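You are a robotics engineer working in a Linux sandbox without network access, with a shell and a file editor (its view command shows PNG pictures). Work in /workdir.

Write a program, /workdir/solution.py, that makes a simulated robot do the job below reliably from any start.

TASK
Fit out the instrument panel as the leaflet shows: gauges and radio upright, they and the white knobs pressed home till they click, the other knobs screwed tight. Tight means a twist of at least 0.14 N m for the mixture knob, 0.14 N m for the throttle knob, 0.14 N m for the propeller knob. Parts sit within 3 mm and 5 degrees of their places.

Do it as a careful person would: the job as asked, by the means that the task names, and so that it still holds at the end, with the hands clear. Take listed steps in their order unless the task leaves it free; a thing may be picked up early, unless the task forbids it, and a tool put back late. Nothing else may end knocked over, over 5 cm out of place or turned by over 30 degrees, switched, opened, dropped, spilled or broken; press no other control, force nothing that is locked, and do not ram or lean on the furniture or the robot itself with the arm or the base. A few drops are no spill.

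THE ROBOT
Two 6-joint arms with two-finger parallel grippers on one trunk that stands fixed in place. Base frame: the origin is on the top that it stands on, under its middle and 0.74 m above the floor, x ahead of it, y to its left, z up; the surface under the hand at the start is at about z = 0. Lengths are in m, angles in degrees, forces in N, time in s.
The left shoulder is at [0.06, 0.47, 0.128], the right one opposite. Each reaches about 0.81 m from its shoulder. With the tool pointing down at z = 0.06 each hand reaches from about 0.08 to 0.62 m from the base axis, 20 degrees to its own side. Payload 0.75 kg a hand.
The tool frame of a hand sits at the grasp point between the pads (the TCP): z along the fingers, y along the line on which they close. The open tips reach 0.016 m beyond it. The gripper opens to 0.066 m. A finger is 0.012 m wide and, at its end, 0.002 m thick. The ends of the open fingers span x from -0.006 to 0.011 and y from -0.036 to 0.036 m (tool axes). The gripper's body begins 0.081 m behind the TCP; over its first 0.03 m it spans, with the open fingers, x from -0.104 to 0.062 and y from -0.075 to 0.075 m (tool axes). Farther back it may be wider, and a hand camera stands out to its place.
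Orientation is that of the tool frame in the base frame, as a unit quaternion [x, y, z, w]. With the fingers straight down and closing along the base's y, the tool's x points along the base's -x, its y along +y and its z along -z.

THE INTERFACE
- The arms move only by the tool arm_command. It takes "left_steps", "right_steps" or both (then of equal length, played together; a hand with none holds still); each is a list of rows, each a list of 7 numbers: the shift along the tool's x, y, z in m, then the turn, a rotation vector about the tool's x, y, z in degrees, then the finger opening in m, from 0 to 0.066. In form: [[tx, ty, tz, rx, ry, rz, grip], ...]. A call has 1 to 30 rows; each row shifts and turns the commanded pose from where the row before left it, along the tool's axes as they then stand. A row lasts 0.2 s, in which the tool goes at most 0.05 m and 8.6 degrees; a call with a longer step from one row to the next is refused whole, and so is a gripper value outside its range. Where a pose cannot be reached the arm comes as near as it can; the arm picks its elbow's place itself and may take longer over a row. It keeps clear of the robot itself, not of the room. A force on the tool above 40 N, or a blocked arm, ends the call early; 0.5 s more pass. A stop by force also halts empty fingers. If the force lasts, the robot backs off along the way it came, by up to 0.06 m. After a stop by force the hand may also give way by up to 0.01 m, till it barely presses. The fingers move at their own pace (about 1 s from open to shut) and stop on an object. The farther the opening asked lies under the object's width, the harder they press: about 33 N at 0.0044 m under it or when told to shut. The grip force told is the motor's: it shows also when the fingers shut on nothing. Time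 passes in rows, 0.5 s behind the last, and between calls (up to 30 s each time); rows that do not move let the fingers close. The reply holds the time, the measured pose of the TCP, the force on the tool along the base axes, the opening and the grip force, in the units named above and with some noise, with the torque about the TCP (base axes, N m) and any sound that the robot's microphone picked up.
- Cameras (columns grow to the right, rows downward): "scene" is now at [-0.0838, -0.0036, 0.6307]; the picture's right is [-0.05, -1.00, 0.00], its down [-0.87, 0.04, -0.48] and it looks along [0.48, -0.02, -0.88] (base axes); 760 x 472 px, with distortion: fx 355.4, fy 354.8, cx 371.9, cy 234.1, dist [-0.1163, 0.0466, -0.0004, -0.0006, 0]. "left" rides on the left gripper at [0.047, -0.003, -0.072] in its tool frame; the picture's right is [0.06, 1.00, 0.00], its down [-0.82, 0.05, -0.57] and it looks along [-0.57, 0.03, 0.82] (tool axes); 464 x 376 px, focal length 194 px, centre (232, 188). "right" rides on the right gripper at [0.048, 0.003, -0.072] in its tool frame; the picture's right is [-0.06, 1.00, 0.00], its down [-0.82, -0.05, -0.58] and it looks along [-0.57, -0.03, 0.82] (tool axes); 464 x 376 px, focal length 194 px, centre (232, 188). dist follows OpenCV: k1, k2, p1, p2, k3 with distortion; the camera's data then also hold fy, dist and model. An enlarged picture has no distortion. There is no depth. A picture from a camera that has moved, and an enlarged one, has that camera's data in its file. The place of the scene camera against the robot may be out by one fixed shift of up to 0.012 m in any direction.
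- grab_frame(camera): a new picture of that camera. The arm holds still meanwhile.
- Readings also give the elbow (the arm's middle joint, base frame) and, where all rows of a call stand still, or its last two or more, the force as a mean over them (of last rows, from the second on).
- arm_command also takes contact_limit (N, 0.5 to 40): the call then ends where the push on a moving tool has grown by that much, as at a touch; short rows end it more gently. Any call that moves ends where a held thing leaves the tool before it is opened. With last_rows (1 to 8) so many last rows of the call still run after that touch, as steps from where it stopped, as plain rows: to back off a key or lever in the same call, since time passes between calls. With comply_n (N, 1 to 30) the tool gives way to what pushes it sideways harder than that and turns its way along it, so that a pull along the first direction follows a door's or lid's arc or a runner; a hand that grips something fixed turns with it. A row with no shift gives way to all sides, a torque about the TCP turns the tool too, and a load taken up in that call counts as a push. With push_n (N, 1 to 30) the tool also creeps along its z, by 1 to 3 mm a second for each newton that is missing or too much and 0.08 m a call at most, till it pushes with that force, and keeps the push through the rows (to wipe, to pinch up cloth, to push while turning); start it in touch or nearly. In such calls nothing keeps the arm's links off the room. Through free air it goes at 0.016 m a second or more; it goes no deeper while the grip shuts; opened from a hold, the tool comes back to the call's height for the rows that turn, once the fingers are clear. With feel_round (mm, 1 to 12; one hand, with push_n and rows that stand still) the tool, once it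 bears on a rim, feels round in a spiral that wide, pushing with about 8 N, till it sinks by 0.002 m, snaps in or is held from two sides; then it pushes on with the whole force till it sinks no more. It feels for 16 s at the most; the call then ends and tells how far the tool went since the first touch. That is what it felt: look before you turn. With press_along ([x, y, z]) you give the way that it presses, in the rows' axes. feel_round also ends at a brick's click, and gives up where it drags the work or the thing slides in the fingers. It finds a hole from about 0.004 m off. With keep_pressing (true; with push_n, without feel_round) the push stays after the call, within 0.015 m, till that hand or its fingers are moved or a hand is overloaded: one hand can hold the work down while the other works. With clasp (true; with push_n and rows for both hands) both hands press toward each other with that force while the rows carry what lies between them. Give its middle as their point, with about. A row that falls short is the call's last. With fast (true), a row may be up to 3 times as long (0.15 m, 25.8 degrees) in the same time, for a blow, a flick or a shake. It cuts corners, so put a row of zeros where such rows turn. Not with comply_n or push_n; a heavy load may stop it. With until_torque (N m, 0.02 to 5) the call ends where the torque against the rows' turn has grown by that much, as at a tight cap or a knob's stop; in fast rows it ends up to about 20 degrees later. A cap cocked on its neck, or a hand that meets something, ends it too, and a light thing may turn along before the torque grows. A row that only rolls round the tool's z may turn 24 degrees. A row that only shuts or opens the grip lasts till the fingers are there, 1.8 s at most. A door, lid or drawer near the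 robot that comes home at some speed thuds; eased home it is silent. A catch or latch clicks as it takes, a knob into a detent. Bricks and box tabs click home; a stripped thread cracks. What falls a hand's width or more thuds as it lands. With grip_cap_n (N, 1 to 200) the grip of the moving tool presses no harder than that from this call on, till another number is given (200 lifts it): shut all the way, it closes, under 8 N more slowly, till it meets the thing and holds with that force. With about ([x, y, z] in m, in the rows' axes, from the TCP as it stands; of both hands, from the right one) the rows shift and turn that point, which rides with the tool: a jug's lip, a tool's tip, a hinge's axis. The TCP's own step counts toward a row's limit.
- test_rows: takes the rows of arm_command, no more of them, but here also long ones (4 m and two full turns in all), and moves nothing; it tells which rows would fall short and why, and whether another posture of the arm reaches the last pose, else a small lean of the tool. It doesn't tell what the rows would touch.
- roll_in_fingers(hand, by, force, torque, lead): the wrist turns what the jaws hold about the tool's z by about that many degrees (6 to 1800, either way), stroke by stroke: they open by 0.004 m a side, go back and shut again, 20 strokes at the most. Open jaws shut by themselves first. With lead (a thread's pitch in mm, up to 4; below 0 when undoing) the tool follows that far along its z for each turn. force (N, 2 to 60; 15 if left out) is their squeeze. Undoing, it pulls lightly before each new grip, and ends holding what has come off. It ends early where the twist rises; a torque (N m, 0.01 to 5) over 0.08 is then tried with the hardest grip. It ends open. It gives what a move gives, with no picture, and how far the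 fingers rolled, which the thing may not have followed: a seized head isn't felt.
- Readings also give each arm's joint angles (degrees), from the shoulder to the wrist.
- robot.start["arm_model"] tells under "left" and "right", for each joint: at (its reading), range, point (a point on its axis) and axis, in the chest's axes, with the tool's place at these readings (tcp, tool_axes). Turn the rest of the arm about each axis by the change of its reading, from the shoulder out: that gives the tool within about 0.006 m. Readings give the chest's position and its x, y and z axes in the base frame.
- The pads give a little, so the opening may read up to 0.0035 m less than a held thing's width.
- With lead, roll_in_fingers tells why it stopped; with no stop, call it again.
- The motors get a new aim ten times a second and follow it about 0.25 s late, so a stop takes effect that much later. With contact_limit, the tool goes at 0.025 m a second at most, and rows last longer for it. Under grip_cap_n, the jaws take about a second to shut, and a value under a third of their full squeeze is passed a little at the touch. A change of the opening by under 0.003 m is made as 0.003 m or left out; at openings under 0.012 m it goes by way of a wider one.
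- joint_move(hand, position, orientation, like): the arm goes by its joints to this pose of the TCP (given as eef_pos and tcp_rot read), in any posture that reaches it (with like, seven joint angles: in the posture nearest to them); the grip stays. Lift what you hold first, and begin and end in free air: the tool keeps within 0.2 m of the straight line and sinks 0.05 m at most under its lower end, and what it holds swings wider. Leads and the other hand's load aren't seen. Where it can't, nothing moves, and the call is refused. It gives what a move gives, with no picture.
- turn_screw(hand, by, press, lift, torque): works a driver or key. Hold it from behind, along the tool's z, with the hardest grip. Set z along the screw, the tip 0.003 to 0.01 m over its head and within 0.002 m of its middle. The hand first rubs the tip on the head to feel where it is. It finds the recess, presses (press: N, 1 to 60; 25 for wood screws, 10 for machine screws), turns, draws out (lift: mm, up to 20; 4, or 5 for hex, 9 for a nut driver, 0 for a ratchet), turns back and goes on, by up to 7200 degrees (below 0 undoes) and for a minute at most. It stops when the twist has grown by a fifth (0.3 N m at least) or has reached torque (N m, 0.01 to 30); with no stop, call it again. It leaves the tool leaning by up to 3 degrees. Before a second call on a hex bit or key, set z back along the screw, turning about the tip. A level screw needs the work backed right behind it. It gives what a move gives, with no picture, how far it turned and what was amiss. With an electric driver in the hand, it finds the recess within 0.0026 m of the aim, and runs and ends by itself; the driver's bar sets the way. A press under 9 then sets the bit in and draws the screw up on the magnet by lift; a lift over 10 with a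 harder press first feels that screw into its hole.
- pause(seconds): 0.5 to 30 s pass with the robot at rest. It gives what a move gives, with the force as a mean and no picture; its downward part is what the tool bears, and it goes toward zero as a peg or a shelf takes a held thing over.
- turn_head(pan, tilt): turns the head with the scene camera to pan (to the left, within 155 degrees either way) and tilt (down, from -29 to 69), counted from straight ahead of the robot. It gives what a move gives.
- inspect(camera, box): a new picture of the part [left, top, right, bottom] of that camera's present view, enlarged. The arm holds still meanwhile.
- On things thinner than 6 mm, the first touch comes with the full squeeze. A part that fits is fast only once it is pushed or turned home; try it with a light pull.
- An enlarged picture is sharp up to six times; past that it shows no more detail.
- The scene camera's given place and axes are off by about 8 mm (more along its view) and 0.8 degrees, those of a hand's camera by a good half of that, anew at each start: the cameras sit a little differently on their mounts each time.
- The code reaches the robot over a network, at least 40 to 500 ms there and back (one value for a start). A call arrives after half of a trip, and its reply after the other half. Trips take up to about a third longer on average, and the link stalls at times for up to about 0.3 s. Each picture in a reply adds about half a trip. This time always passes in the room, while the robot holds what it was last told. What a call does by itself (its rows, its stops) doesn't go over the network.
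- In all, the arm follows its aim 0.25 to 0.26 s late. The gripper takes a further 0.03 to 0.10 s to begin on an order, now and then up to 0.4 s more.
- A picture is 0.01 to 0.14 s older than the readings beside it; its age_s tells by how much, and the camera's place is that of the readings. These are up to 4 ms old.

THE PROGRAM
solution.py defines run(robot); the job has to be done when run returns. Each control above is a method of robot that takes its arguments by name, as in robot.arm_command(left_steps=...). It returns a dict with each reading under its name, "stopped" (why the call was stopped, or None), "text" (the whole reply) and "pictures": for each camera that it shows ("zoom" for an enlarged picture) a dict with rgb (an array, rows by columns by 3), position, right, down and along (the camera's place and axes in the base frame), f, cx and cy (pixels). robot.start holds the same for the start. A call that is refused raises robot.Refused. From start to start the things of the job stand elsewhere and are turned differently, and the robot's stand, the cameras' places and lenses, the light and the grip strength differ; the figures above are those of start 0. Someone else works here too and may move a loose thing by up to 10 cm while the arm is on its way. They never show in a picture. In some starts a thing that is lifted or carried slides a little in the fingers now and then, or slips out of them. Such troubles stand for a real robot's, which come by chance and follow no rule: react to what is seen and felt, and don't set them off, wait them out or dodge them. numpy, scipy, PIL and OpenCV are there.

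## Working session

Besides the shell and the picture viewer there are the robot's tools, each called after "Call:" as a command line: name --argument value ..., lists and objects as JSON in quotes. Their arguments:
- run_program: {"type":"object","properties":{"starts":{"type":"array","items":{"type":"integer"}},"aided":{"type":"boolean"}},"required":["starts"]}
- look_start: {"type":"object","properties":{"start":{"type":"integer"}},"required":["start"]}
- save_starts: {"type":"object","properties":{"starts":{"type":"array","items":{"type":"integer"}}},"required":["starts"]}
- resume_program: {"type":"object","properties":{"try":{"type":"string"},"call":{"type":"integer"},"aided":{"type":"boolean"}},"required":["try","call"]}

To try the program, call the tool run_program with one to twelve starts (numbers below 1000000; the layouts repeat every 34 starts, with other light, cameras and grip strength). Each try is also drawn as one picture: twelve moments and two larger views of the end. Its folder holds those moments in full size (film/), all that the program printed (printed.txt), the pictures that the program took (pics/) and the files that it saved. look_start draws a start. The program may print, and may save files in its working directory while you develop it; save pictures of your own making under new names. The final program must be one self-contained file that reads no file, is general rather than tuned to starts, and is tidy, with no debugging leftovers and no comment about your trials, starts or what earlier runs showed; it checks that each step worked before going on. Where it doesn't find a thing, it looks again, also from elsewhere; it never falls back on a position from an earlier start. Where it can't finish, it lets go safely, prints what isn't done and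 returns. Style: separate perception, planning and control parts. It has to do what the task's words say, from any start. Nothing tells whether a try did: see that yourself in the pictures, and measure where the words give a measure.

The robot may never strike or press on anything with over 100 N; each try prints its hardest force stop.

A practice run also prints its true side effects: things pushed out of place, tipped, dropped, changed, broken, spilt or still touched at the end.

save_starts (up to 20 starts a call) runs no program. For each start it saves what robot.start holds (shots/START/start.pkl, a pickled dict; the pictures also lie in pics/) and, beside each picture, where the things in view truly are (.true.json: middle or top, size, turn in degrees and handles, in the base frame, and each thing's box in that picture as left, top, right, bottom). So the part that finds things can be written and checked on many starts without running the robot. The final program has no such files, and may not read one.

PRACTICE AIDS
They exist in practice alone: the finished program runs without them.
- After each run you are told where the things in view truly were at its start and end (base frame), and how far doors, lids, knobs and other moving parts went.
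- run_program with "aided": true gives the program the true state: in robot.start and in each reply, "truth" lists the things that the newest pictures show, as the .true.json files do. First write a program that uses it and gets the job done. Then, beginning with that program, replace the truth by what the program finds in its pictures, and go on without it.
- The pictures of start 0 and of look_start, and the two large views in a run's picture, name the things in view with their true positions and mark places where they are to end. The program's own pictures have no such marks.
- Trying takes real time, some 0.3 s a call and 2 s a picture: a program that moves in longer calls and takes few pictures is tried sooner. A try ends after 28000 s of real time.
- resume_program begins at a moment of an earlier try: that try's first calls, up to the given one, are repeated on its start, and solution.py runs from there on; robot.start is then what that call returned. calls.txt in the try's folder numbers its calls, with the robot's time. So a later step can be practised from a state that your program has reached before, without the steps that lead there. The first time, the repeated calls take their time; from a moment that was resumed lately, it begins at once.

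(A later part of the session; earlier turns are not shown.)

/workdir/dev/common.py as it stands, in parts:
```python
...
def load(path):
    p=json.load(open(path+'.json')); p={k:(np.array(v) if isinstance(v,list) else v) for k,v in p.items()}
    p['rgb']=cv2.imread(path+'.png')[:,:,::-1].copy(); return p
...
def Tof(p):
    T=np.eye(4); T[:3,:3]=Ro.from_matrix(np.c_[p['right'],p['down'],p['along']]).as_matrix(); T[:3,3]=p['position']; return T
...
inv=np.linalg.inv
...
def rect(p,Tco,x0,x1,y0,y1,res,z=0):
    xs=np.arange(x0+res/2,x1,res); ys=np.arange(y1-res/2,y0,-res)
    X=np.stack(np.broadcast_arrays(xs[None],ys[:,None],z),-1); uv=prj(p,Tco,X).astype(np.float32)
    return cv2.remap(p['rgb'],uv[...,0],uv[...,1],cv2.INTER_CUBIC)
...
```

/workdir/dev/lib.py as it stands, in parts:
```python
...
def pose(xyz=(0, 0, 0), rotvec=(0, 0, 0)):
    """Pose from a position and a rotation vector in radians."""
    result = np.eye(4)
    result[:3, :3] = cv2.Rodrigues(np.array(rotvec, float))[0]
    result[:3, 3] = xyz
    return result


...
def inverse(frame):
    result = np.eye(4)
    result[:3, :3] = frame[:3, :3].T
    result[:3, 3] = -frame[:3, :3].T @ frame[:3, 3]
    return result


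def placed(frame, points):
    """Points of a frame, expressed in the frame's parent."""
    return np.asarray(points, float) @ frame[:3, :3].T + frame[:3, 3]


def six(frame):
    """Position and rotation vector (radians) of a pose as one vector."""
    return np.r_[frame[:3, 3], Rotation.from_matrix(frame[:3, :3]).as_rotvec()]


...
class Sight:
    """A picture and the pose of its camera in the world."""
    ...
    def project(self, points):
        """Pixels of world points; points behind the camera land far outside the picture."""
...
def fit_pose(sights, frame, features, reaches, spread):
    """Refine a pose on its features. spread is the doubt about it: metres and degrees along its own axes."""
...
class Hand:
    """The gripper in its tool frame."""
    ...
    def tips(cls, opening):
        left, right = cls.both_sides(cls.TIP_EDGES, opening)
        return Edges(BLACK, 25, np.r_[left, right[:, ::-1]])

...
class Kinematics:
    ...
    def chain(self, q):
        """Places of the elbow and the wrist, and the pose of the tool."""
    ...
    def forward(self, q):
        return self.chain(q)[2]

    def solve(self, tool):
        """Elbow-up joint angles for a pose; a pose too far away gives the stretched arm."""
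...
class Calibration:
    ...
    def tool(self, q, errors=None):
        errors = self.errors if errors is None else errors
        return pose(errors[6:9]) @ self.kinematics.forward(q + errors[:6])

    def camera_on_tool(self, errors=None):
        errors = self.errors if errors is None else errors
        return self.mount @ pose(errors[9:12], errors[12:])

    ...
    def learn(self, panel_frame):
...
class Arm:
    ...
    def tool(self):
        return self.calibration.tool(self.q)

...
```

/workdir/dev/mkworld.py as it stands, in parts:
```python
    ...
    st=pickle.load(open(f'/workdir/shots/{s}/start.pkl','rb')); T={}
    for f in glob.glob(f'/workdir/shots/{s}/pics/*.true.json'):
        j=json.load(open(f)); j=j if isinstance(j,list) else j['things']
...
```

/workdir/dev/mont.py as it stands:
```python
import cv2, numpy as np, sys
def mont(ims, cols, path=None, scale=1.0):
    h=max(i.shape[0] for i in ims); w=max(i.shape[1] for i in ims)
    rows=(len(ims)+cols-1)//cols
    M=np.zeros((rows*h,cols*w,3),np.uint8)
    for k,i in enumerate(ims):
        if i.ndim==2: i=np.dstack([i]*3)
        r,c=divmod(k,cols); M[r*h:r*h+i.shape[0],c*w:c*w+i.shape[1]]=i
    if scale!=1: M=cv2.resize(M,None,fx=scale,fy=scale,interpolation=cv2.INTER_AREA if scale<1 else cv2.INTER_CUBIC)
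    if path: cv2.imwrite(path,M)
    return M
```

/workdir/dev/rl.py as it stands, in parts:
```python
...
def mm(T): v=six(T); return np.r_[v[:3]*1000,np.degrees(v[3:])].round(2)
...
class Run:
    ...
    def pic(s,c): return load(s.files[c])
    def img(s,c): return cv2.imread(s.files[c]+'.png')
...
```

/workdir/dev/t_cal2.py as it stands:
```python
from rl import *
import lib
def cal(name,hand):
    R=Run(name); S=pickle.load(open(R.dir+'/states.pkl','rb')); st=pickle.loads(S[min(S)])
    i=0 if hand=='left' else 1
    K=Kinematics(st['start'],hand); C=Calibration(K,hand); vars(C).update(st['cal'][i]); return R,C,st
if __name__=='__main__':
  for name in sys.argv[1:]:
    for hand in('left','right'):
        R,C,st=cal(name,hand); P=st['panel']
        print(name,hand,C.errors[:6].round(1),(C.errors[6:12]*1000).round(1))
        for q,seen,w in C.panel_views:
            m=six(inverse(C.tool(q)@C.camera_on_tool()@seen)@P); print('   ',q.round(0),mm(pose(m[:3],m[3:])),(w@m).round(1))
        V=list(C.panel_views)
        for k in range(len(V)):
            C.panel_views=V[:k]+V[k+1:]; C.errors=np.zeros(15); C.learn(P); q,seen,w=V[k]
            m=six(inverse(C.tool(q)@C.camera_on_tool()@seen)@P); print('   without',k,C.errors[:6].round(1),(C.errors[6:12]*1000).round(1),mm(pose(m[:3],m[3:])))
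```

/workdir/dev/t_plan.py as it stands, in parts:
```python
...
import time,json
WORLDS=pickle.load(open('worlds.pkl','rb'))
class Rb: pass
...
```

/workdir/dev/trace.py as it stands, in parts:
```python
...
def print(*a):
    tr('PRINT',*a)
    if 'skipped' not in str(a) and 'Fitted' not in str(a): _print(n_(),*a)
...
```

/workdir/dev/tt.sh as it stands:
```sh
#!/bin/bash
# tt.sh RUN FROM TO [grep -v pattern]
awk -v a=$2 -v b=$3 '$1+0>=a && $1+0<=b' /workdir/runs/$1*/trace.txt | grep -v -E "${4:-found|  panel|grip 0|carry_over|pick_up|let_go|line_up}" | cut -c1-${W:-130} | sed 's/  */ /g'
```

```bash
cd /workdir/dev; cat > t_cal3.py <<'E'
from t_cal2 import *
R,C,st=cal(sys.argv[1],sys.argv[2]); P=st['panel']
def rep(C,label):
    print(label,C.errors[:6].round(1),(C.errors[6:12]*1000).round(1),np.degrees(C.errors[12:]).round(1))
    for q,seen,w in C.panel_views:
        m=six(inverse(C.tool(q)@C.camera_on_tool()@seen)@P); print('   ',q.round(0),mm(pose(m[:3],m[3:])))
    for seen,w in C.tip_views:
        m=six(inverse(C.camera_on_tool()@seen)); print('    tip',mm(pose(m[:3],m[3:])),(w@m).round(1))
rep(C,'as is')
T=C.tip_views; C.tip_views=[]; C.errors=np.zeros(15); C.learn(P); rep(C,'no tips')
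E
python3 t_cal3.py 026_start11 right | cut -c1-150; python3 - <<'E'
import pickle
L=pickle.load(open('/workdir/runs/026_start11/log.pkl','rb'))
for c in (0,7,26,28,30,32,34,36,60,200,600):
    for cc in range(c,c+3):
        T=[t for t in L[cc][2].get('truth') or [] if 'panel' in t['name']]
        if T: print(cc,T[0]['centre'],T[0]['yaw']); break
E
```

```text
as is [ 1.6  3.7 -3.5 -3.7 -0.7 -3.6] [-6.3  3.8 19.7 -1.8 -4.3 -2.2] [ 0.4  1.1 -0.9]
    [65. 39. 44.  0. 97. -0.] [ 0.85 -2.16 -0.16  0.07  0.02  0.01]
    [ 50.  42.  44.  22.  98. -97.] [ 0.86  0.77 -0.09 -0.06  0.02 -0.04]
    [ 73.  42.  42. -16. 100. -80.] [ 0.6   0.14  0.72 -0.11  0.11  0.02]
    [ 53.  43.  43.  23. 100.  86.] [-2.97  0.55  0.39  0.17 -0.23  0.03]
    [ 75.  41.  44. -16.  98. 103.] [-2.46 -0.37 -0.65  0.08 -0.13 -0.03]
    tip [-1.68 -1.35  2.44  0.43 -0.29 -0.07] [-3.3 -3.3  4.4  2.2 -0.8 -0.1]
    tip [-1.6  -1.36  2.42  0.35 -0.13 -0.15] [-2.8 -2.9  3.4  2.2 -0.3 -0.2]
    tip [-1.43 -1.37  2.02  0.48  0.2  -0.12] [-2.6 -2.8  1.9  2.3  0.5 -0.2]
    tip [-1.62 -1.44  2.03  0.   -0.37 -0.3 ] [-2.9 -2.9  2.5  1.4 -1.2 -0.4]
    tip [-1.63 -1.46  2.22  0.03 -0.4  -0.35] [-3.  -3.   3.1  2.2 -1.3 -0.6]
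no tips [ 1.6  0.4 -0.2 -3.7 -0.7 -4.7] [-1.  13.3 -0.7  0.9 -2.  -8.6] [0.2 0.4 0.1]
    [65. 39. 44.  0. 97. -0.] [ 0.17 -0.13 -0.02 -0.05 -0.03  0.02]
    [ 50.  42.  44.  22.  98. -97.] [-0.11  0.09  0.2   0.05 -0.03 -0.  ]
    [ 73.  42.  42. -16. 100. -80.] [-0.03 -0.05  0.07 -0.04  0.01 -0.  ]
    [ 53.  43.  43.  23. 100.  86.] [-0.15  0.11 -0.1   0.12 -0.04  0.  ]
    [ 75.  41.  44. -16.  98. 103.] [ 0.12  0.   -0.11 -0.02  0.01 -0.  ]
```

```bash
cd /workdir/dev; cat > t_tip.py <<'E'
from t_cal2 import *
name,hand=sys.argv[1:3]
R,C,st=cal(name,hand); P=st['panel']
calls=[c for c,d in R.S.items() if d.get('hand')==hand and R.L[c][0]=='grab_frame' and c<42]
ims=[]
T=C.tip_views; C.tip_views=[]; C.errors=np.zeros(15); C.learn(P); E1=C.errors.copy()
for c in calls[:2]:
  for E in (np.zeros(15),E1):
    d=R.S[c]; s=Sight(R.pic(c),C.camera_on_tool(E)); e=Hand.tips(d['opening'])
    f=fit_pose([s],np.eye(4),[e],(0.008,0.003,0.001),(0.005,)*3+(1,)*3)
    cam=inverse(C.mount)@inverse(f.frame)@s.frame
    print(c,d['opening'],'%.1f/%.1f'%(f.agreeing,f.in_view),mm(f.frame),'mount',mm(cam))
    im=cv2.resize(R.img(c),None,fx=2,fy=2,interpolation=cv2.INTER_CUBIC)
    for F,col in((np.eye(4),(0,0,255)),(f.frame,(0,255,0))):
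        for seg in e.segments:
            p=(s.project(placed(F,seg))+0.5)*2-0.5; cv2.line(im,tuple((p[0]*16).astype(int)),tuple((p[1]*16).astype(int)),col,1,cv2.LINE_AA,4)
    ims.append(im[240:560,150:780])
mont(ims,2,'/workdir/tmp/m.png',1)
E
python3 t_tip.py 026_start11 right
```

```text
28 0.066 7.6/11.7 [-3.62  1.12 -3.44  0.02 -0.04  1.43] mount [-2.63 -4.79  0.8   0.04  0.83 -1.16]
28 0.066 8.0/10.1 [-0.06 -0.1  -0.14 -0.43  0.01 -0.18] mount [ 1.77 -2.19 -8.54  0.19 -0.07 -0.03]
30 0.066 6.2/10.6 [-5.7  -0.88  2.36  0.1  -0.1   0.59] mount [-0.13 -3.18 -5.24  0.1   0.42 -0.43]
30 0.066 8.2/10.1 [-0.08 -0.01  0.   -0.18  0.13 -0.01] mount [ 1.18 -2.29 -8.67  0.08  0.24 -0.02]
```

View /workdir/tmp/m.png

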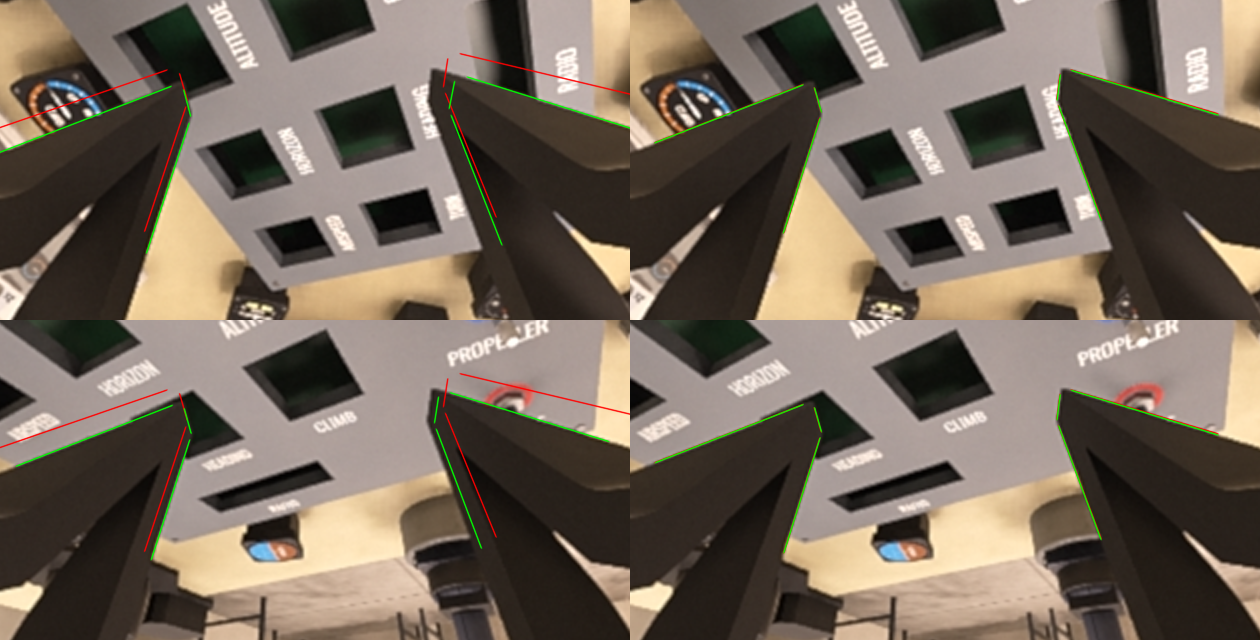

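```bash
cd /workdir; cat runs/026_start17/printed.txt | cut -c1-150 | head -40; dev/tt.sh 026_start17 60 140 'found|measure|grip|panel|settle' | head -50; python3 - <<'E'
import pickle
L=pickle.load(open('/workdir/runs/026_start17/log.pkl','rb'))
for c in range(70,110):
    n,k,d=L[c]
    if n=='arm_command': print(c,list(k)[0][:5],len(list(k.values())[0]),d.get('right_eef_pos'),d.get('right_joint angles'),d.get('right_wrist_force'),str(d.get('stopped'))[:40])
E
```

```text
46 Trouble: the airspeed gauge is not where the hand expects it
114 Trouble: the right arm was stopped: stopped in row 10 (right hand): the force on the tool passed its limit at 41 N (the readings are from after th
133 Trouble: the right arm was stopped: stopped in row 11 (right hand): the force on the tool passed its limit at 40 N (the readings are from after th
152 Trouble: the right arm was stopped: stopped in row 10 (right hand): the force on the tool passed its limit at 40 N (the readings are from after th
173 Trouble: the right arm was stopped: stopped in row 10 (right hand): the arm was blocked (hand on something outside); the commanded pose is now the
192 Trouble: the right arm was stopped: stopped in row 10 (right hand): the force on the tool passed its limit at 40 N (the readings are from after th
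211 Trouble: the right arm was stopped: stopped in row 10 (right hand): the force on the tool passed its limit at 40 N (the readings are from after th
230 Trouble: the right arm was stopped: stopped in row 10 (right hand): the force on the tool passed its limit at 42 N (the readings are from after th
249 Trouble: the right arm was stopped: stopped in row 10 (right hand): the force on the tool passed its limit at 40 N (the readings are from after th
249 Not done: the horizon gauge: the right arm was stopped: stopped in row 10 (right hand): the force on the tool passed its limit at 40 N (the readin
360 Trouble: the heading gauge has swung in the fingers
530 Trouble: the radio has swung in the fingers
783 Trouble: a move of the right arm was refused: row 9 steps farther than a row can; nothing moved
889 Trouble: the left arm was stopped: stopped in row 6 (left hand): the force on the tool passed its limit at 40 N (the readings are from after the s
 66 carry_over
 67 travel left (376 259 113.0 y0 l0.7) [-2.3 0.6 -0.7 -0.2 0.4 0.6]
 68 line_up
 81 snaps_in
 81 drops_in
 83 over home [0.1 -0.2 15.1 -0.0 -0.6 -0.1]
 85 over home [-0.6 0.3 8.5 -0.3 -1.2 -0.1]
 87 press 10 [10. -6. 23.] (377 258 72.8 y0 l0.4)
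 88 press 17 [10. -8. 29.] (377 259 72.6 y-0 l0.3)
 89 ! snap None
 89 press 24 [ 14. -12. 34.] (377 259 71.6 y-0 l0.3)
 90 let_go
 93 check_seat
 95 seat [0.1 0.0 -0.3 -0.1 -0.1 -0.3]
 95 PRINT Fitted the airspeed gauge
 95 PART horizon gauge call 95 t=158 real 263
 95 survey
 96 travel left (270 500 300.0 y0 l0.0) [-1.0 -2.5 1.7 -0.4 -0.5 -0.3]
 105 sweep
 106 travel right (445 5 136.3 y-90 l20.0) [-1.3 -1.0 -2.1 -0.1 -0.0 0.2]
 108 travel right (270 -500 300.0 y0 l0.0) [0.6 -1.4 -1.0 -0.2 0.4 -0.2]
 109 travel left (464 159 136.2 y45 l20.0) [1.5 -3.2 -1.1 -0.3 0.1 0.2]
 111 travel left (470 249 136.2 y0 l20.0) [-0.1 -0.5 0.7 0.2 -0.2 0.1]
 113 travel left (270 500 300.0 y0 l0.0) [0.1 -0.1 -1.3 -0.0 0.4 0.0]
 114 ! None stopped in row 10 (right hand): the force on the tool passed its limit at 41 N 
 114 survey
 115 travel right (270 -500 300.0 y0 l0.0) [1.1 -3.3 -5.6 0.2 0.4 -2.2]
 124 sweep
 125 travel right (445 5 136.3 y-90 l20.0) [10.6 -3.3 -1.0 0.4 -0.0 -1.4]
 127 travel right (270 -500 300.0 y0 l0.0) [0.2 -3.2 -4.7 -0.1 0.3 -1.8]
 128 travel left (464 159 136.2 y45 l20.0) [2.0 1.6 -1.5 -0.2 0.2 0.2]
 130 travel left (470 249 136.2 y0 l20.0) [2.6 0.4 -3.1 -0.0 0.4 0.3]
 132 travel left (270 500 300.0 y0 l0.0) [4.2 -0.7 -4.4 0.2 0.2 -0.0]
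 133 ! None stopped in row 11 (right hand): the force on the tool passed its limit at 40 N 
 133 survey
 134 travel right (270 -500 300.0 y0 l0.0) [-0.7 -0.6 1.8 -0.3 -0.1 -0.3]
71 left_ 2 [0.2603, -0.4888, 0.3005] [-5.9, -28.5, 0.0, 103.0, 0.5, 104.7, -6.5] [2.4, -0.2, 0.3] None
72 left_ 2 [0.2602, -0.4888, 0.3005] [-5.9, -28.5, 0.0, 103.0, 0.5, 104.7, -6.5] [2.2, 0.0, 0.9] None
73 left_ 2 [0.2602, -0.4888, 0.3005] [-5.9, -28.5, 0.0, 103.0, 0.5, 104.7, -6.5] [1.9, 1.1, 0.5] None
74 left_ 2 [0.2602, -0.4888, 0.3005] [-5.9, -28.5, 0.0, 103.0, 0.5, 104.7, -6.5] [1.6, -0.1, 0.4] None
77 left_ 2 [0.2602, -0.4888, 0.3006] [-5.9, -28.5, 0.0, 103.0, 0.5, 104.7, -6.5] [2.2, 0.0, -0.6] None
78 left_ 2 [0.2602, -0.4888, 0.3006] [-5.9, -28.5, 0.0, 103.0, 0.5, 104.7, -6.5] [1.6, 0.3, 0.1] None
79 left_ 2 [0.2602, -0.4888, 0.3006] [-5.9, -28.5, 0.0, 103.0, 0.5, 104.7, -6.5] [2.2, 0.5, 0.5] None
80 left_ 2 [0.2601, -0.4888, 0.3006] [-5.9, -28.5, 0.0, 103.0, 0.5, 104.7, -6.5] [2.1, 0.6, -1.1] None
82 left_ 4 [0.2601, -0.4888, 0.3007] [-5.9, -28.5, 0.0, 103.0, 0.5, 104.7, -6.5] [1.4, -0.2, 0.3] None
84 left_ 3 [0.2601, -0.4888, 0.3007] [-5.9, -28.5, 0.0, 103.0, 0.5, 104.7, -6.5] [2.0, -0.8, 0.3] None
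86 left_ 2 [0.2601, -0.4888, 0.3007] [-5.9, -28.5, 0.0, 103.0, 0.5, 104.7, -6.5] [1.6, 0.2, 0.0] None
87 left_ 1 [0.2601, -0.4888, 0.3007] [-5.9, -28.6, 0.0, 103.0, 0.5, 104.7, -6.5] [2.1, 0.0, 0.9] None
88 left_ 1 [0.2601, -0.4888, 0.3007] [-5.9, -28.6, 0.0, 103.0, 0.5, 104.7, -6.5] [2.1, -0.2, -0.2] None
89 left_ 1 [0.2601, -0.4891, 0.3009] [-5.9, -28.6, 0.0, 103.0, 0.5, 104.7, -6.5] [1.4, -0.3, -0.4] None
90 left_ 1 [0.2601, -0.4891, 0.3009] [-5.9, -28.6, 0.0, 103.0, 0.5, 104.7, -6.6] [0.7, -0.2, 1.4] None
91 left_ 2 [0.2601, -0.4891, 0.301] [-5.9, -28.6, 0.0, 103.0, 0.5, 104.7, -6.6] [2.6, -0.2, -0.2] None
92 left_ 3 [0.2601, -0.4891, 0.301] [-5.9, -28.6, 0.0, 103.0, 0.5, 104.7, -6.6] [1.5, -0.3, -1.0] None
96 left_ 10 [0.2601, -0.4891, 0.301] [-5.9, -28.6, 0.0, 103.0, 0.5, 104.7, -6.6] [2.4, -0.3, -0.3] None
106 right 18 [0.4369, 0.0152, 0.1369] [47.8, 47.3, 0.0, 35.8, 13.6, 81.0, 136.8] [-18.3, -20.6, -4.6] None
108 right 19 [0.2645, -0.4915, 0.2985] [-6.0, -27.6, 0.0, 102.8, -0.1, 104.2, -6.6] [10.2, -0.4, 7.5] None
109 left_ 13 [0.2638, -0.4924, 0.2975] [-6.3, -27.7, 0.0, 103.0, -0.1, 104.3, -6.9] [9.3, 0.4, 5.7] None
```

```bash
cd /workdir/dev; cat > t_hit.py <<'E'
from t_cal2 import *
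name,hand,c=sys.argv[1],sys.argv[2],int(sys.argv[3])
R,C,st=cal(name,hand); K=C.kinematics
M=[m for m in pickle.load(open(R.dir+'/moves.pkl','rb')) if m['hand']==hand and m['call']<c][-1]
n,k,d=R.L[c]; print(d['text'][:700]); T=K.forward(M['aim']); print('shoulder',K.shoulder)
for i,r in enumerate(k[hand+'_steps']):
    T=T@pose(r[:3],np.radians(r[3:6])); q=K.solve(T); e,w,_=K.chain(q)
    print(i+1,T[:3,3].round(3),T[:3,2].round(2),q.round(0),'elbow',e.round(2),'wrist',w.round(2))
E
python3 t_hit.py 026_start17 right 114 | cut -c1-200; python3 t_hit.py 026_start17 left 889 | cut -c1-200;  python3 t_hit.py 026_start6 right 400 | cut -c1-200 | head -30
```

```text
time: 211.9
left_eef_pos: [0.2616, 0.5035, 0.2995]
left_tcp_rot: [0.013, 0.999, -0.03, -0.005]
left_wrist_force: [-1.3, -2.4, -3.3]
left_wrist_torque: [0.13, -0.32, 0.04]
left_grip_width: 0.066
left_grasp_force: 0.0
left_joint angles: [-12.6, -26.7, 0.0, 102.0, 3.3, 106.0, -13.2]
left_elbow: [-0.0188, 0.452, 0.423]
right_eef_pos: [0.1747, -0.5726, 0.1981]
right_tcp_rot: [0.346, 0.934, 0.076, -0.052]
right_wrist_force: [-3.9, 2.3, -1.4]
right_wrist_torque: [0.25, 0.2, 0.06]
right_grip_width: 0.066
right_grasp_force: 0.0
right_joint angles: [-48.1, -33.1, 0.0, 126.4, 4.9, 96.1, -7.4]
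right_elbow: [-0.016, -0.385, 0.412]
right joints allow a turn about the tool's z of: [180.0, -160.0]
chest pos
shoulder [ 0.0598 -0.4701  0.128 ]
1 [ 0.254 -0.509  0.288] [ 0.01  0.01 -1.  ] [-12. -29. 106.   0. 103.  -5.] elbow [-0.03 -0.45  0.42] wrist [ 0.25 -0.51  0.49]
2 [ 0.245 -0.526  0.275] [-0.02  0.02 -1.  ] [-17. -30. 109.   1. 102.  -4.] elbow [-0.03 -0.44  0.42] wrist [ 0.25 -0.53  0.47]
3 [ 0.235 -0.541  0.262] [-0.04  0.04 -1.  ] [-23. -30. 112.   1. 101.  -2.] elbow [-0.03 -0.43  0.42] wrist [ 0.24 -0.55  0.46]
4 [ 0.223 -0.554  0.248] [-0.05  0.06 -1.  ] [-29. -30. 115.   1. 100.  -1.] elbow [-0.03 -0.42  0.42] wrist [ 0.23 -0.57  0.45]
5 [ 0.21  -0.566  0.235] [-0.07  0.08 -0.99] [-34. -31. 117.   2.  99.   0.] elbow [-0.02 -0.41  0.42] wrist [ 0.22 -0.58  0.43]
6 [ 0.195 -0.575  0.222] [-0.07  0.11 -0.99] [-40. -31. 120.   2.  98.   1.] elbow [-0.02 -0.4   0.42] wrist [ 0.21 -0.6   0.42]
7 [ 0.18  -0.582  0.209] [-0.08  0.14 -0.99] [-46. -31. 123.   2.  97.   3.] elbow [-0.01 -0.39  0.42] wrist [ 0.2  -0.61  0.41]
8 [ 0.165 -0.587  0.196] [-0.08  0.17 -0.98] [-51. -32. 126.   3.  96.   4.] elbow [-0.01 -0.39  0.41] wrist [ 0.18 -0.62  0.39]
9 [ 0.149 -0.589  0.184] [-0.07  0.2  -0.98] [-57. -32. 129.   3.  95.   5.] elbow [ 0.   -0.38  0.41] wrist [ 0.16 -0.63  0.38]
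10 [ 0.134 -0.589  0.171] [-0.06  0.23 -0.97] [-63. -32. 132.   3.  94.   6.] elbow [ 0.01 -0.37  0.41] wrist [ 0.15 -0.64  0.37]
11 [ 0.12  -0.587  0.159] [-0.04  0.26 -0.97] [-68. -33. 134.   3.  93.   7.] elbow [ 0.02 -0.37  0.41] wrist [ 0.13 -0.64  0.35]
12 [ 0.106 -0.583  0.147] [-0.01  0.29 -0.96] [-74. -33. 137.   4.  92.   9.] elbow [ 0.03 -0.36  0.41] wrist [ 0.11 -0.64  0.34]
13 [ 0.094 -0.577  0.135] [ 0.01  0.31 -0.95] [-80. -33. 140.   4.  91.  10.] elbow [ 0.04 -0.36  0.41] wrist [ 0.09 -0.64  0.32]
time: 1412.3
left_eef_pos: [0.2677, -0.0751, 0.1151]
left_tcp_rot: [0.712, 0.7, -0.05, 0.014]
left_wrist_force: [3.2, -8.3, 3.5]
left_wrist_torque: [0.36, 0.01, 0.0]
left_grip_width: 0.0414
left_grasp_force: 0.0
left_joint angles: [67.6, 52.7, 0.0, 27.4, 4.6, 96.2, -22.9]
left_elbow: [0.1649, 0.216, 0.262]
right_eef_pos: [0.261, -0.4922, 0.2996]
right_tcp_rot: [-0.004, 1.0, -0.002, 0.003]
right_wrist_force: [-0.4, 0.5, -1.1]
right_wrist_torque: [-0.01, -0.09, -0.04]
right_grip_width: 0.0414
right_grasp_force: 0.1
right_joint angles: [-6.1, -28.1, 0.0, 102.9, -0.2, 104.8, -6.7]
right_elbow: [-0.0281, -0.461, 0.4209]
chest position: [-0.0002, -0.0001, 0.128]
chest axes: [[1.0, 0.0, 0.0], [0.0,
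shoulder [0.0598 0.4699 0.128 ]
time: 484.6
left_eef_pos: [0.251, 0.4978, 0.299]
left_tcp_rot: [0.021, 1.0, 0.011, -0.003]
left_wrist_force: [0.1, 0.2, -0.7]
left_wrist_torque: [0.02, -0.04, -0.06]
left_grip_width: 0.0659
left_grasp_force: 0.1
left_joint angles: [-7.0, -29.3, 0.0, 103.9, -1.3, 105.8, -9.8]
left_elbow: [-0.0339, 0.4578, 0.419]
right_eef_pos: [0.1417, 0.0772, 0.0812]
right_tcp_rot: [0.004, 1.0, -0.005, 0.018]
right_wrist_force: [0.1, -2.1, -2.6]
right_wrist_torque: [0.02, 0.09, 0.01]
right_grip_width: 0.0333
right_grasp_force: 0.0
right_joint angles: [82.3, 45.3, 0.0, 47.8, -2.1, 87.3, 82.8]
right_elbow: [0.0941, -0.2169, 0.2969]
chest position: [-0.0, -0.0002, 0.1279]
chest axes: [[1.0, 0.0, 0.0], [0.0, 1.0
shoulder [ 0.06   -0.4702  0.1279]Traceback (most recent call last):
  File "/workdir/dev/t_hit.py", line 6, in <module>
    for i,r in enumerate(k[hand+'_steps']):
                         ~^^^^^^^^^^^^^^^
KeyError: 'left_steps'
Traceback (most recent call last):
  File "/workdir/dev/t_hit.py", line 6, in <module>
    for i,r in enumerate(k[hand+'_steps']):
                         ~^^^^^^^^^^^^^^^
KeyError: 'right_steps'
```

```bash
cd /workdir; ls runs/026_start17/ runs/026_start17/film | head -40; sed -n 1,200p runs/026_start17/calls.txt | sed -n '112,117p' | cut -c1-250; cd dev; python3 - <<'E'
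from rl import *
R=Run('026_start17')
ims=[cv2.resize(R.img(c),(600,373)) for c in sorted(R.files) if 97<=c<=104]
mont(ims,3,'/workdir/tmp/m.png',0.75)
print(R.L[114][2]['text'][700:1500])
for t in R.L[98][2]['truth']: print(t['name'],t.get('centre'),t.get('size'))
E
```

```text
runs/026_start17/:
calls.txt
film
film.png
log.pkl
moves.pkl
pics
printed.txt
sights.pkl
solution.py
states.pkl
trace.txt

runs/026_start17/film:
00_0s.png
01_54s.png
02_135s.png
03_200s.png
04_320s.png
05_424s.png
06_616s.png
07_829s.png
08_1020s.png
09_1194s.png
10_1399s.png
11_1548s.png
112 205.5 s grab_frame
113 209.1 s arm_command
114 211.9 s arm_command
115 213.7 s arm_command
116 214.8 s turn_head
117 214.8 s grab_frame
ition: [-0.0002, -0.0002, 0.128]
chest axes: [[1.0, -0.0002, 0.0], [0.0002, 1.0, 0.0], [0.0, 0.0, 1.0]]
head pan, tilt: [0.0, 58.0]
stops so far: 1, the hardest at 41 N
stopped in row 10 (right hand): the force on the tool passed its limit at 41 N (the readings are from after the stop); the commanded pose is now the measured one
airspeed gauge [0.366, 0.268, 0.047] [0.054, 0.054, 0.033]
horizon gauge [0.11, 0.603, 0.023] [0.054, 0.054, 0.045]
altitude gauge [0.468, 0.494, 0.02] [0.054, 0.054, 0.039]
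turn gauge [0.267, 0.394, 0.018] [0.054, 0.054, 0.036]
heading gauge [0.379, 0.463, 0.021] [0.054, 0.054, 0.042]
climb gauge [0.015, 0.256, 0.015] [0.054, 0.054, 0.03]
radio module [0.369, -0.186, 0.016] [0.11, 0.034, 0.046]
radio knob [0.442, -0.031, 0.007] [0.019, 0.018, 0.014]
radio knob [0.396, -0.136, 0.007] [0.019, 0.018, 0.014]
mixture knob [0.051, -0.224, 0.01] [0.028, 0.027, 0.02]
throttle knob [0.254, -0.079, 0.01] [0.028, 0.027, 0.02]
propeller knob [0.184, -0.273, 0.01] [0.028, 0.027, 0.02]
```

View /workdir/tmp/m.png

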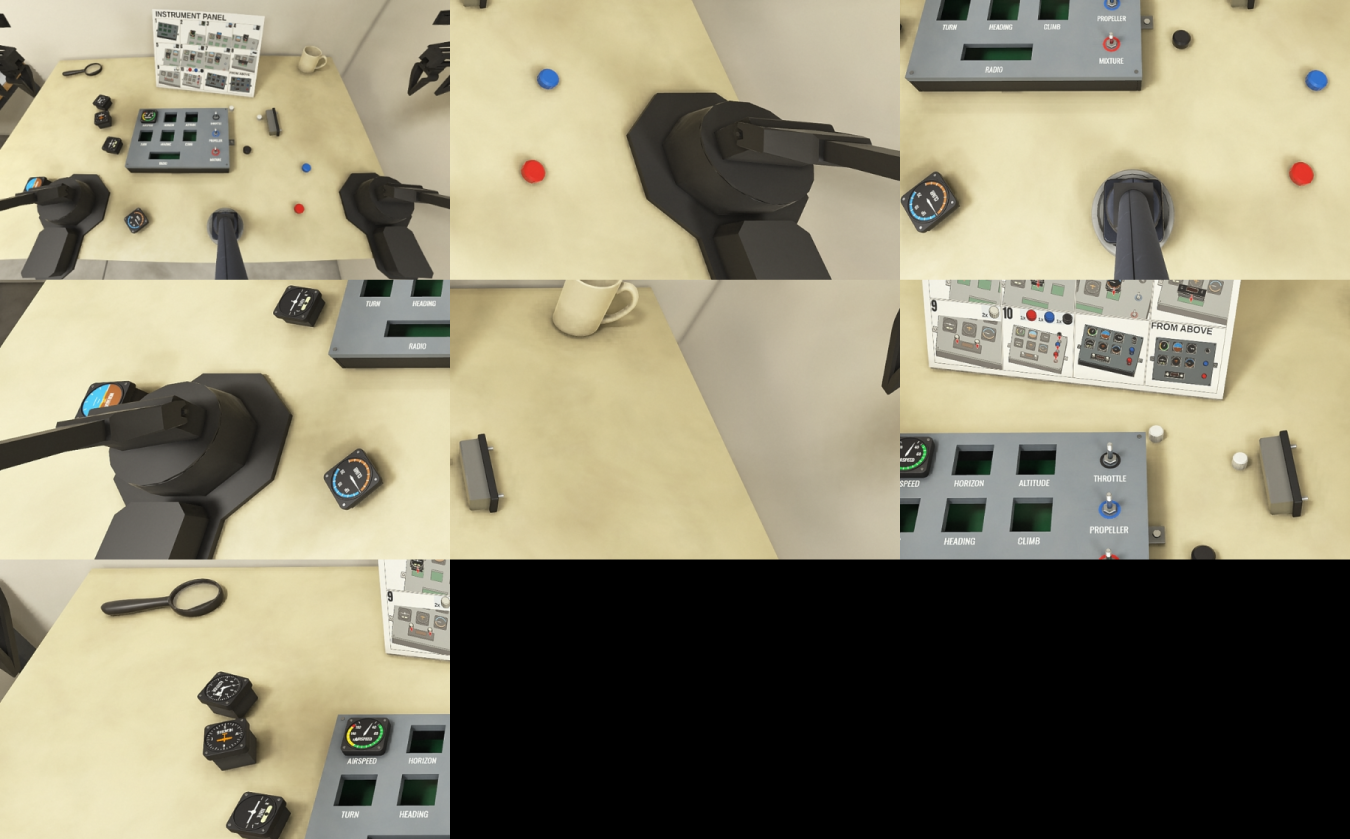

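```bash
cd /workdir/dev; ls ../shots | sort -n | tr '\n' ' '; cat common.py | head -30; python3 - <<'E'
from common import *
import cv2,numpy as np
ims=[]
for s in range(34):
    f=glob.glob(f'/workdir/shots/{s}/pics/*scene.png') or glob.glob(f'/workdir/shots/start{s}/pics/*scene.png')
    if not f: continue
    i=cv2.imread(f[0]); cv2.putText(i,str(s),(10,50),0,1.6,(255,0,255),4); ims.append(i)
mont(ims,6,'/workdir/tmp/m.png',0.36)
E
```

```text
0 1 2 3 4 5 6 7 8 9 10 11 12 13 14 15 16 17 18 19 20 21 22 23 24 25 26 27 28 29 30 31 32 33 import numpy as np, cv2, json, pickle, glob, sys, os
from scipy.spatial.transform import Rotation as Ro
from scipy.optimize import least_squares
from mont import mont
np.set_printoptions(precision=4,suppress=True,linewidth=180)
def load(path):
    p=json.load(open(path+'.json')); p={k:(np.array(v) if isinstance(v,list) else v) for k,v in p.items()}
    p['rgb']=cv2.imread(path+'.png')[:,:,::-1].copy(); return p
def Kof(p): return np.array([[p['f'],0,p['cx']],[0,p.get('fy',p['f']),p['cy']],[0,0,1.]])
def Tof(p):
    T=np.eye(4); T[:3,:3]=Ro.from_matrix(np.c_[p['right'],p['down'],p['along']]).as_matrix(); T[:3,3]=p['position']; return T
def rt(v):
    T=np.eye(4); T[:3,:3]=Ro.from_rotvec(v[3:6]).as_matrix(); T[:3,3]=v[:3]; return T
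def tv(T): return np.r_[T[:3,3],Ro.from_matrix(T[:3,:3]).as_rotvec()]
inv=np.linalg.inv
PIXOFF=0.5
def prj(p,Tco,X):
    Y=X@Tco[:3,:3].T+Tco[:3,3]; x=Y[...,0]/Y[...,2]; y=Y[...,1]/Y[...,2]
    if 'dist' in p:
        k1,k2,p1,p2,_=p['dist']; r2=x*x+y*y; f=1+k1*r2+k2*r2*r2; x,y=x*f+2*p1*x*y+p2*(r2+2*x*x),y*f+p1*(r2+2*y*y)+2*p2*x*y
    return np.stack([p['cx']-PIXOFF+p['f']*x,p['cy']-PIXOFF+p.get('fy',p['f'])*y],-1)
def rect(p,Tco,x0,x1,y0,y1,res,z=0):
    xs=np.arange(x0+res/2,x1,res); ys=np.arange(y1-res/2,y0,-res)
    X=np.stack(np.broadcast_arrays(xs[None],ys[:,None],z),-1); uv=prj(p,Tco,X).astype(np.float32)
    return cv2.remap(p['rgb'],uv[...,0],uv[...,1],cv2.INTER_CUBIC)
def pnp(p,X,uv,T0=None):
    if T0 is None:
        ok,r,t=cv2.solvePnP(X.astype(float),uv.astype(float)+PIXOFF,Kof(p),None,flags=cv2.SOLVEPNP_SQPNP); T0=rt(np.r_[t.ravel(),r.ravel()])
    s=least_squares(lambda v:(prj(p,T0@rt(v),X)-uv).ravel(),np.zeros(6),x_scale=[.001]*3+[.01]*3)
    return T0@rt(s.x),s.fun
```

View /workdir/tmp/m.png

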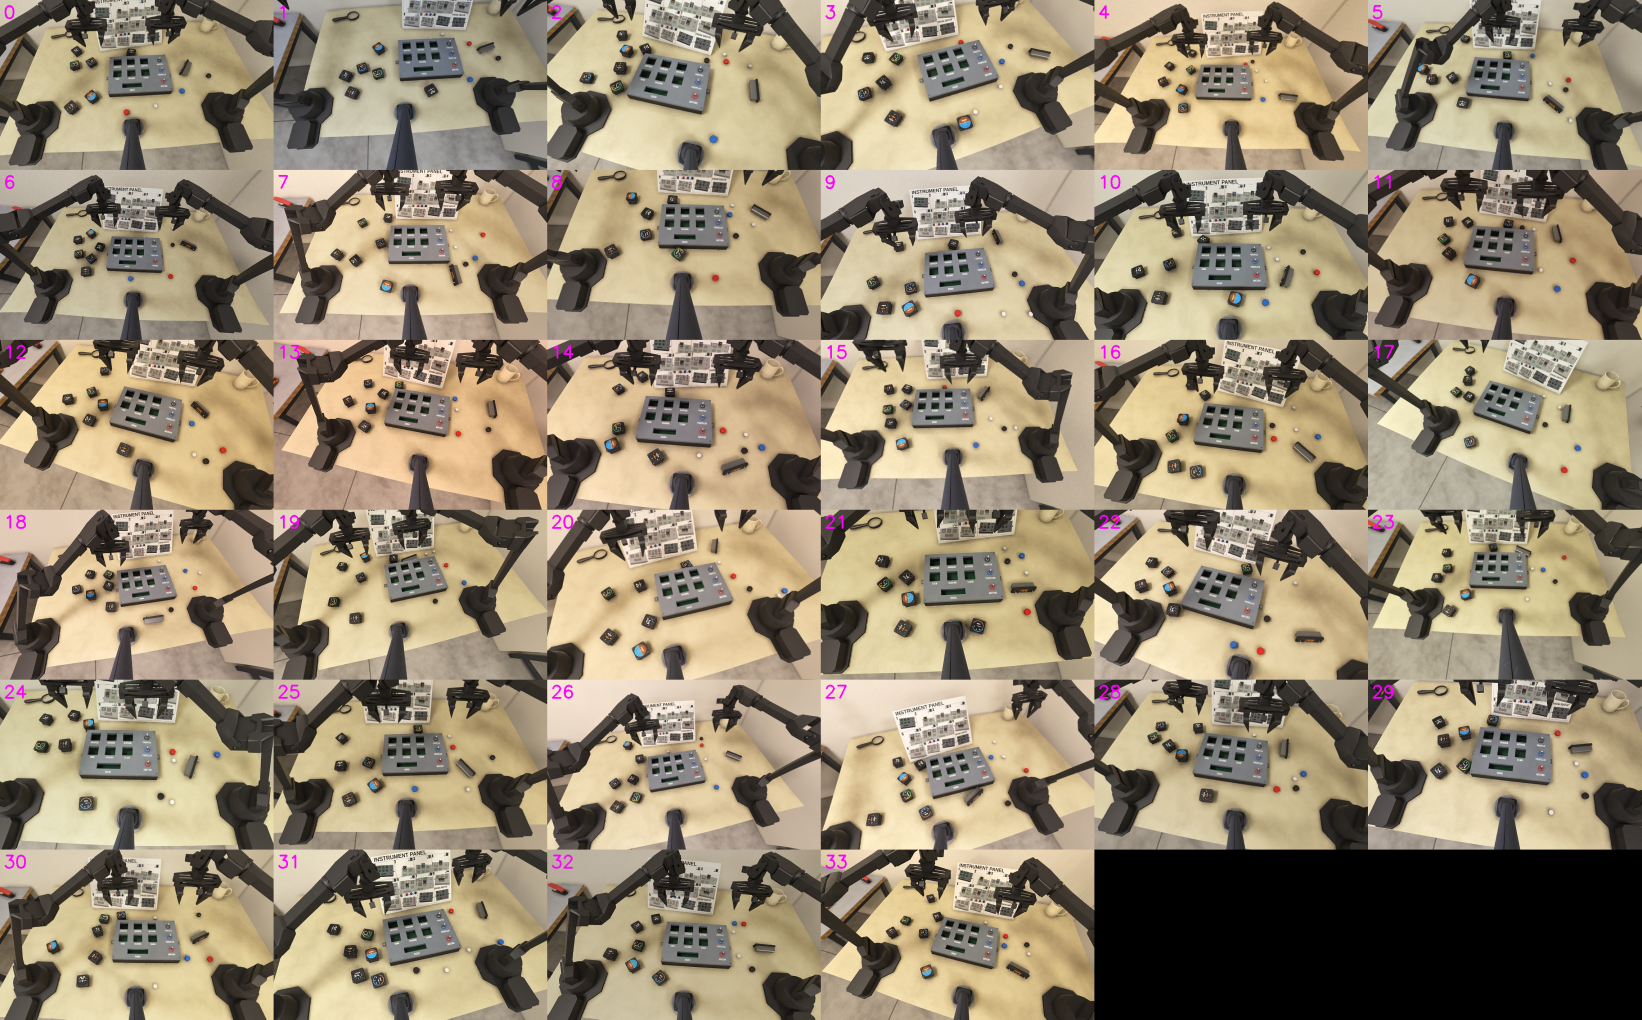

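```bash
cd /workdir/dev; python3 - <<'E'
from common import *
import cv2,numpy as np
W=pickle.load(open('worlds.pkl','rb')); print(type(W), list(W[0])[:20] if hasattr(W[0],'keys') else W[0])
ims=[]
for s in range(34):
    f=glob.glob(f'/workdir/shots/{s}/pics/*scene.png')[0][:-4]; p=load(f); T=json.load(open(f+'.true.json'))
    T=T if isinstance(T,list) else T['things']
    P=[t for t in T if 'panel' in t['name']][0]
    parts=[t['centre'] for t in T if any(k in t['name'] for k in('gauge','knob','radio'))]
    print(s,P['centre'][:2],[ (t['name'][:6],t['centre'][:2]) for t in T if not any(k in t['name'] for k in('gauge','knob','radio','panel'))], 'ymin-panel %.2f ymax-panel %.2f'%(min(c[1] for c in parts)-P['centre'][1],max(c[1] for c in parts)-P['centre'][1]))
    if s in (0,4,5,7,15,17,18,23,26,27,33,13):
        y=P['centre'][1]; im=rect(p,inv(Tof(p)),-0.3,1.0,y-1.0,y+1.0,0.004)
        im=np.ascontiguousarray(np.rot90(im)[...,::-1])
        for d in (-0.8,-0.7,-0.6,0.6,0.7,0.8): cv2.line(im,(int(250+d/0.004),0),(int(250+d/0.004),400),(255,0,255),1)
        cv2.putText(im,'%d y%.2f'%(s,y),(200,30),0,0.7,(255,0,0),2); ims.append(im)
mont(ims,3,'/workdir/tmp/m.png',1)
E
```

```text
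<class 'dict'> (array([[ 0.001 ,  1.    ,  0.    ,  0.2907],
       [-1.    ,  0.001 ,  0.    , -0.0504],
       [ 0.    ,  0.    ,  1.    ,  0.051 ],
       [ 0.    ,  0.    ,  0.    ,  1.    ]]), [{'name': 'airspeed gauge', 'centre': [0.383, 0.33, 0.017], 'size': [0.054, 0.054, 0.033], 'yaw': 105.0, 'tilt': 0, 'foot_top_z': [0.0, 0.033], 'box': [317, 118, 360, 159]}, {'name': 'horizon gauge', 'centre': [0.166, 0.201, 0.023], 'size': [0.054, 0.054, 0.045], 'yaw': 134.0, 'tilt': 0, 'foot_top_z': [0.0, 0.045]}, {'name': 'altitude gauge', 'centre': [0.496, 0.338, 0.02], 'size': [0.054, 0.054, 0.039], 'yaw': -138.0, 'tilt': 0, 'foot_top_z': [0.0, 0.039]}, {'name': 'turn gauge', 'centre': [0.454, -0.014, 0.018], 'size': [0.054, 0.054, 0.036], 'yaw': 75.0, 'tilt': 0, 'foot_top_z': [0.0, 0.036]}, {'name': 'heading gauge', 'centre': [0.114, 0.301, 0.021], 'size': [0.054, 0.054, 0.042], 'yaw': 45.0, 'tilt': 0, 'foot_top_z': [0.0, 0.042]}, {'name': 'climb gauge', 'centre': [0.399, 0.232, 0.015], 'size': [0.054, 0.054, 0.03], 'yaw': 34.0, 'tilt': 0, 'foot_top_z': [0.0, 0.03], 'box': [253, 125, 296, 168]}, {'name': 'radio module', 'centre': [0.331, -0.331, 0.016], 'size': [0.11, 0.034, 0.046], 'yaw': 145.0, 'tilt': 80, 'foot_top_z': [-0.004, 0.037]}, {'name': 'radio knob', 'centre': [0.108, -0.123, 0.007], 'size': [0.019, 0.018, 0.014], 'yaw': -165.0, 'tilt': 0, 'foot_top_z': [0.0, 0.015]}, {'name': 'radio knob', 'centre': [0.439, -0.18, 0.007], 'size': [0.019, 0.018, 0.014], 'yaw': -163.0, 'tilt': 0, 'foot_top_z': [0.0, 0.015], 'box': [27, 157, 46, 167]}, {'name': 'mixture knob', 'centre': [0.083, 0.027, 0.01], 'size': [0.028, 0.027, 0.02], 'yaw': 112.0, 'tilt': 0, 'foot_top_z': [0.0, 0.02]}, {'name': 'throttle knob', 'centre': [0.272, -0.465, 0.01], 'size': [0.028, 0.027, 0.02],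 'yaw': 157.0, 'tilt': 0, 'foot_top_z': [0.0, 0.02]}, {'name': 'propeller knob', 'centre': [0.183, -0.279, 0.01], 'size': [0.028, 0.027, 0.02], 'yaw': -37.0, 'tilt': 0, 'foot_top_z': [0.0, 0.02]}, {'name': 'leaflet', 'centre': [0.625, -0.008, 0.133], 'size': [0.42, 0.193, 0.265], 'yaw': -83.0, 'tilt': 0, 'foot_top_z': [0.0, 0.265], 'box': [7, 191, 262, 376]}])Traceback (most recent call last):
  File "<stdin>", line 8, in <module>
IndexError: list index out of range
```

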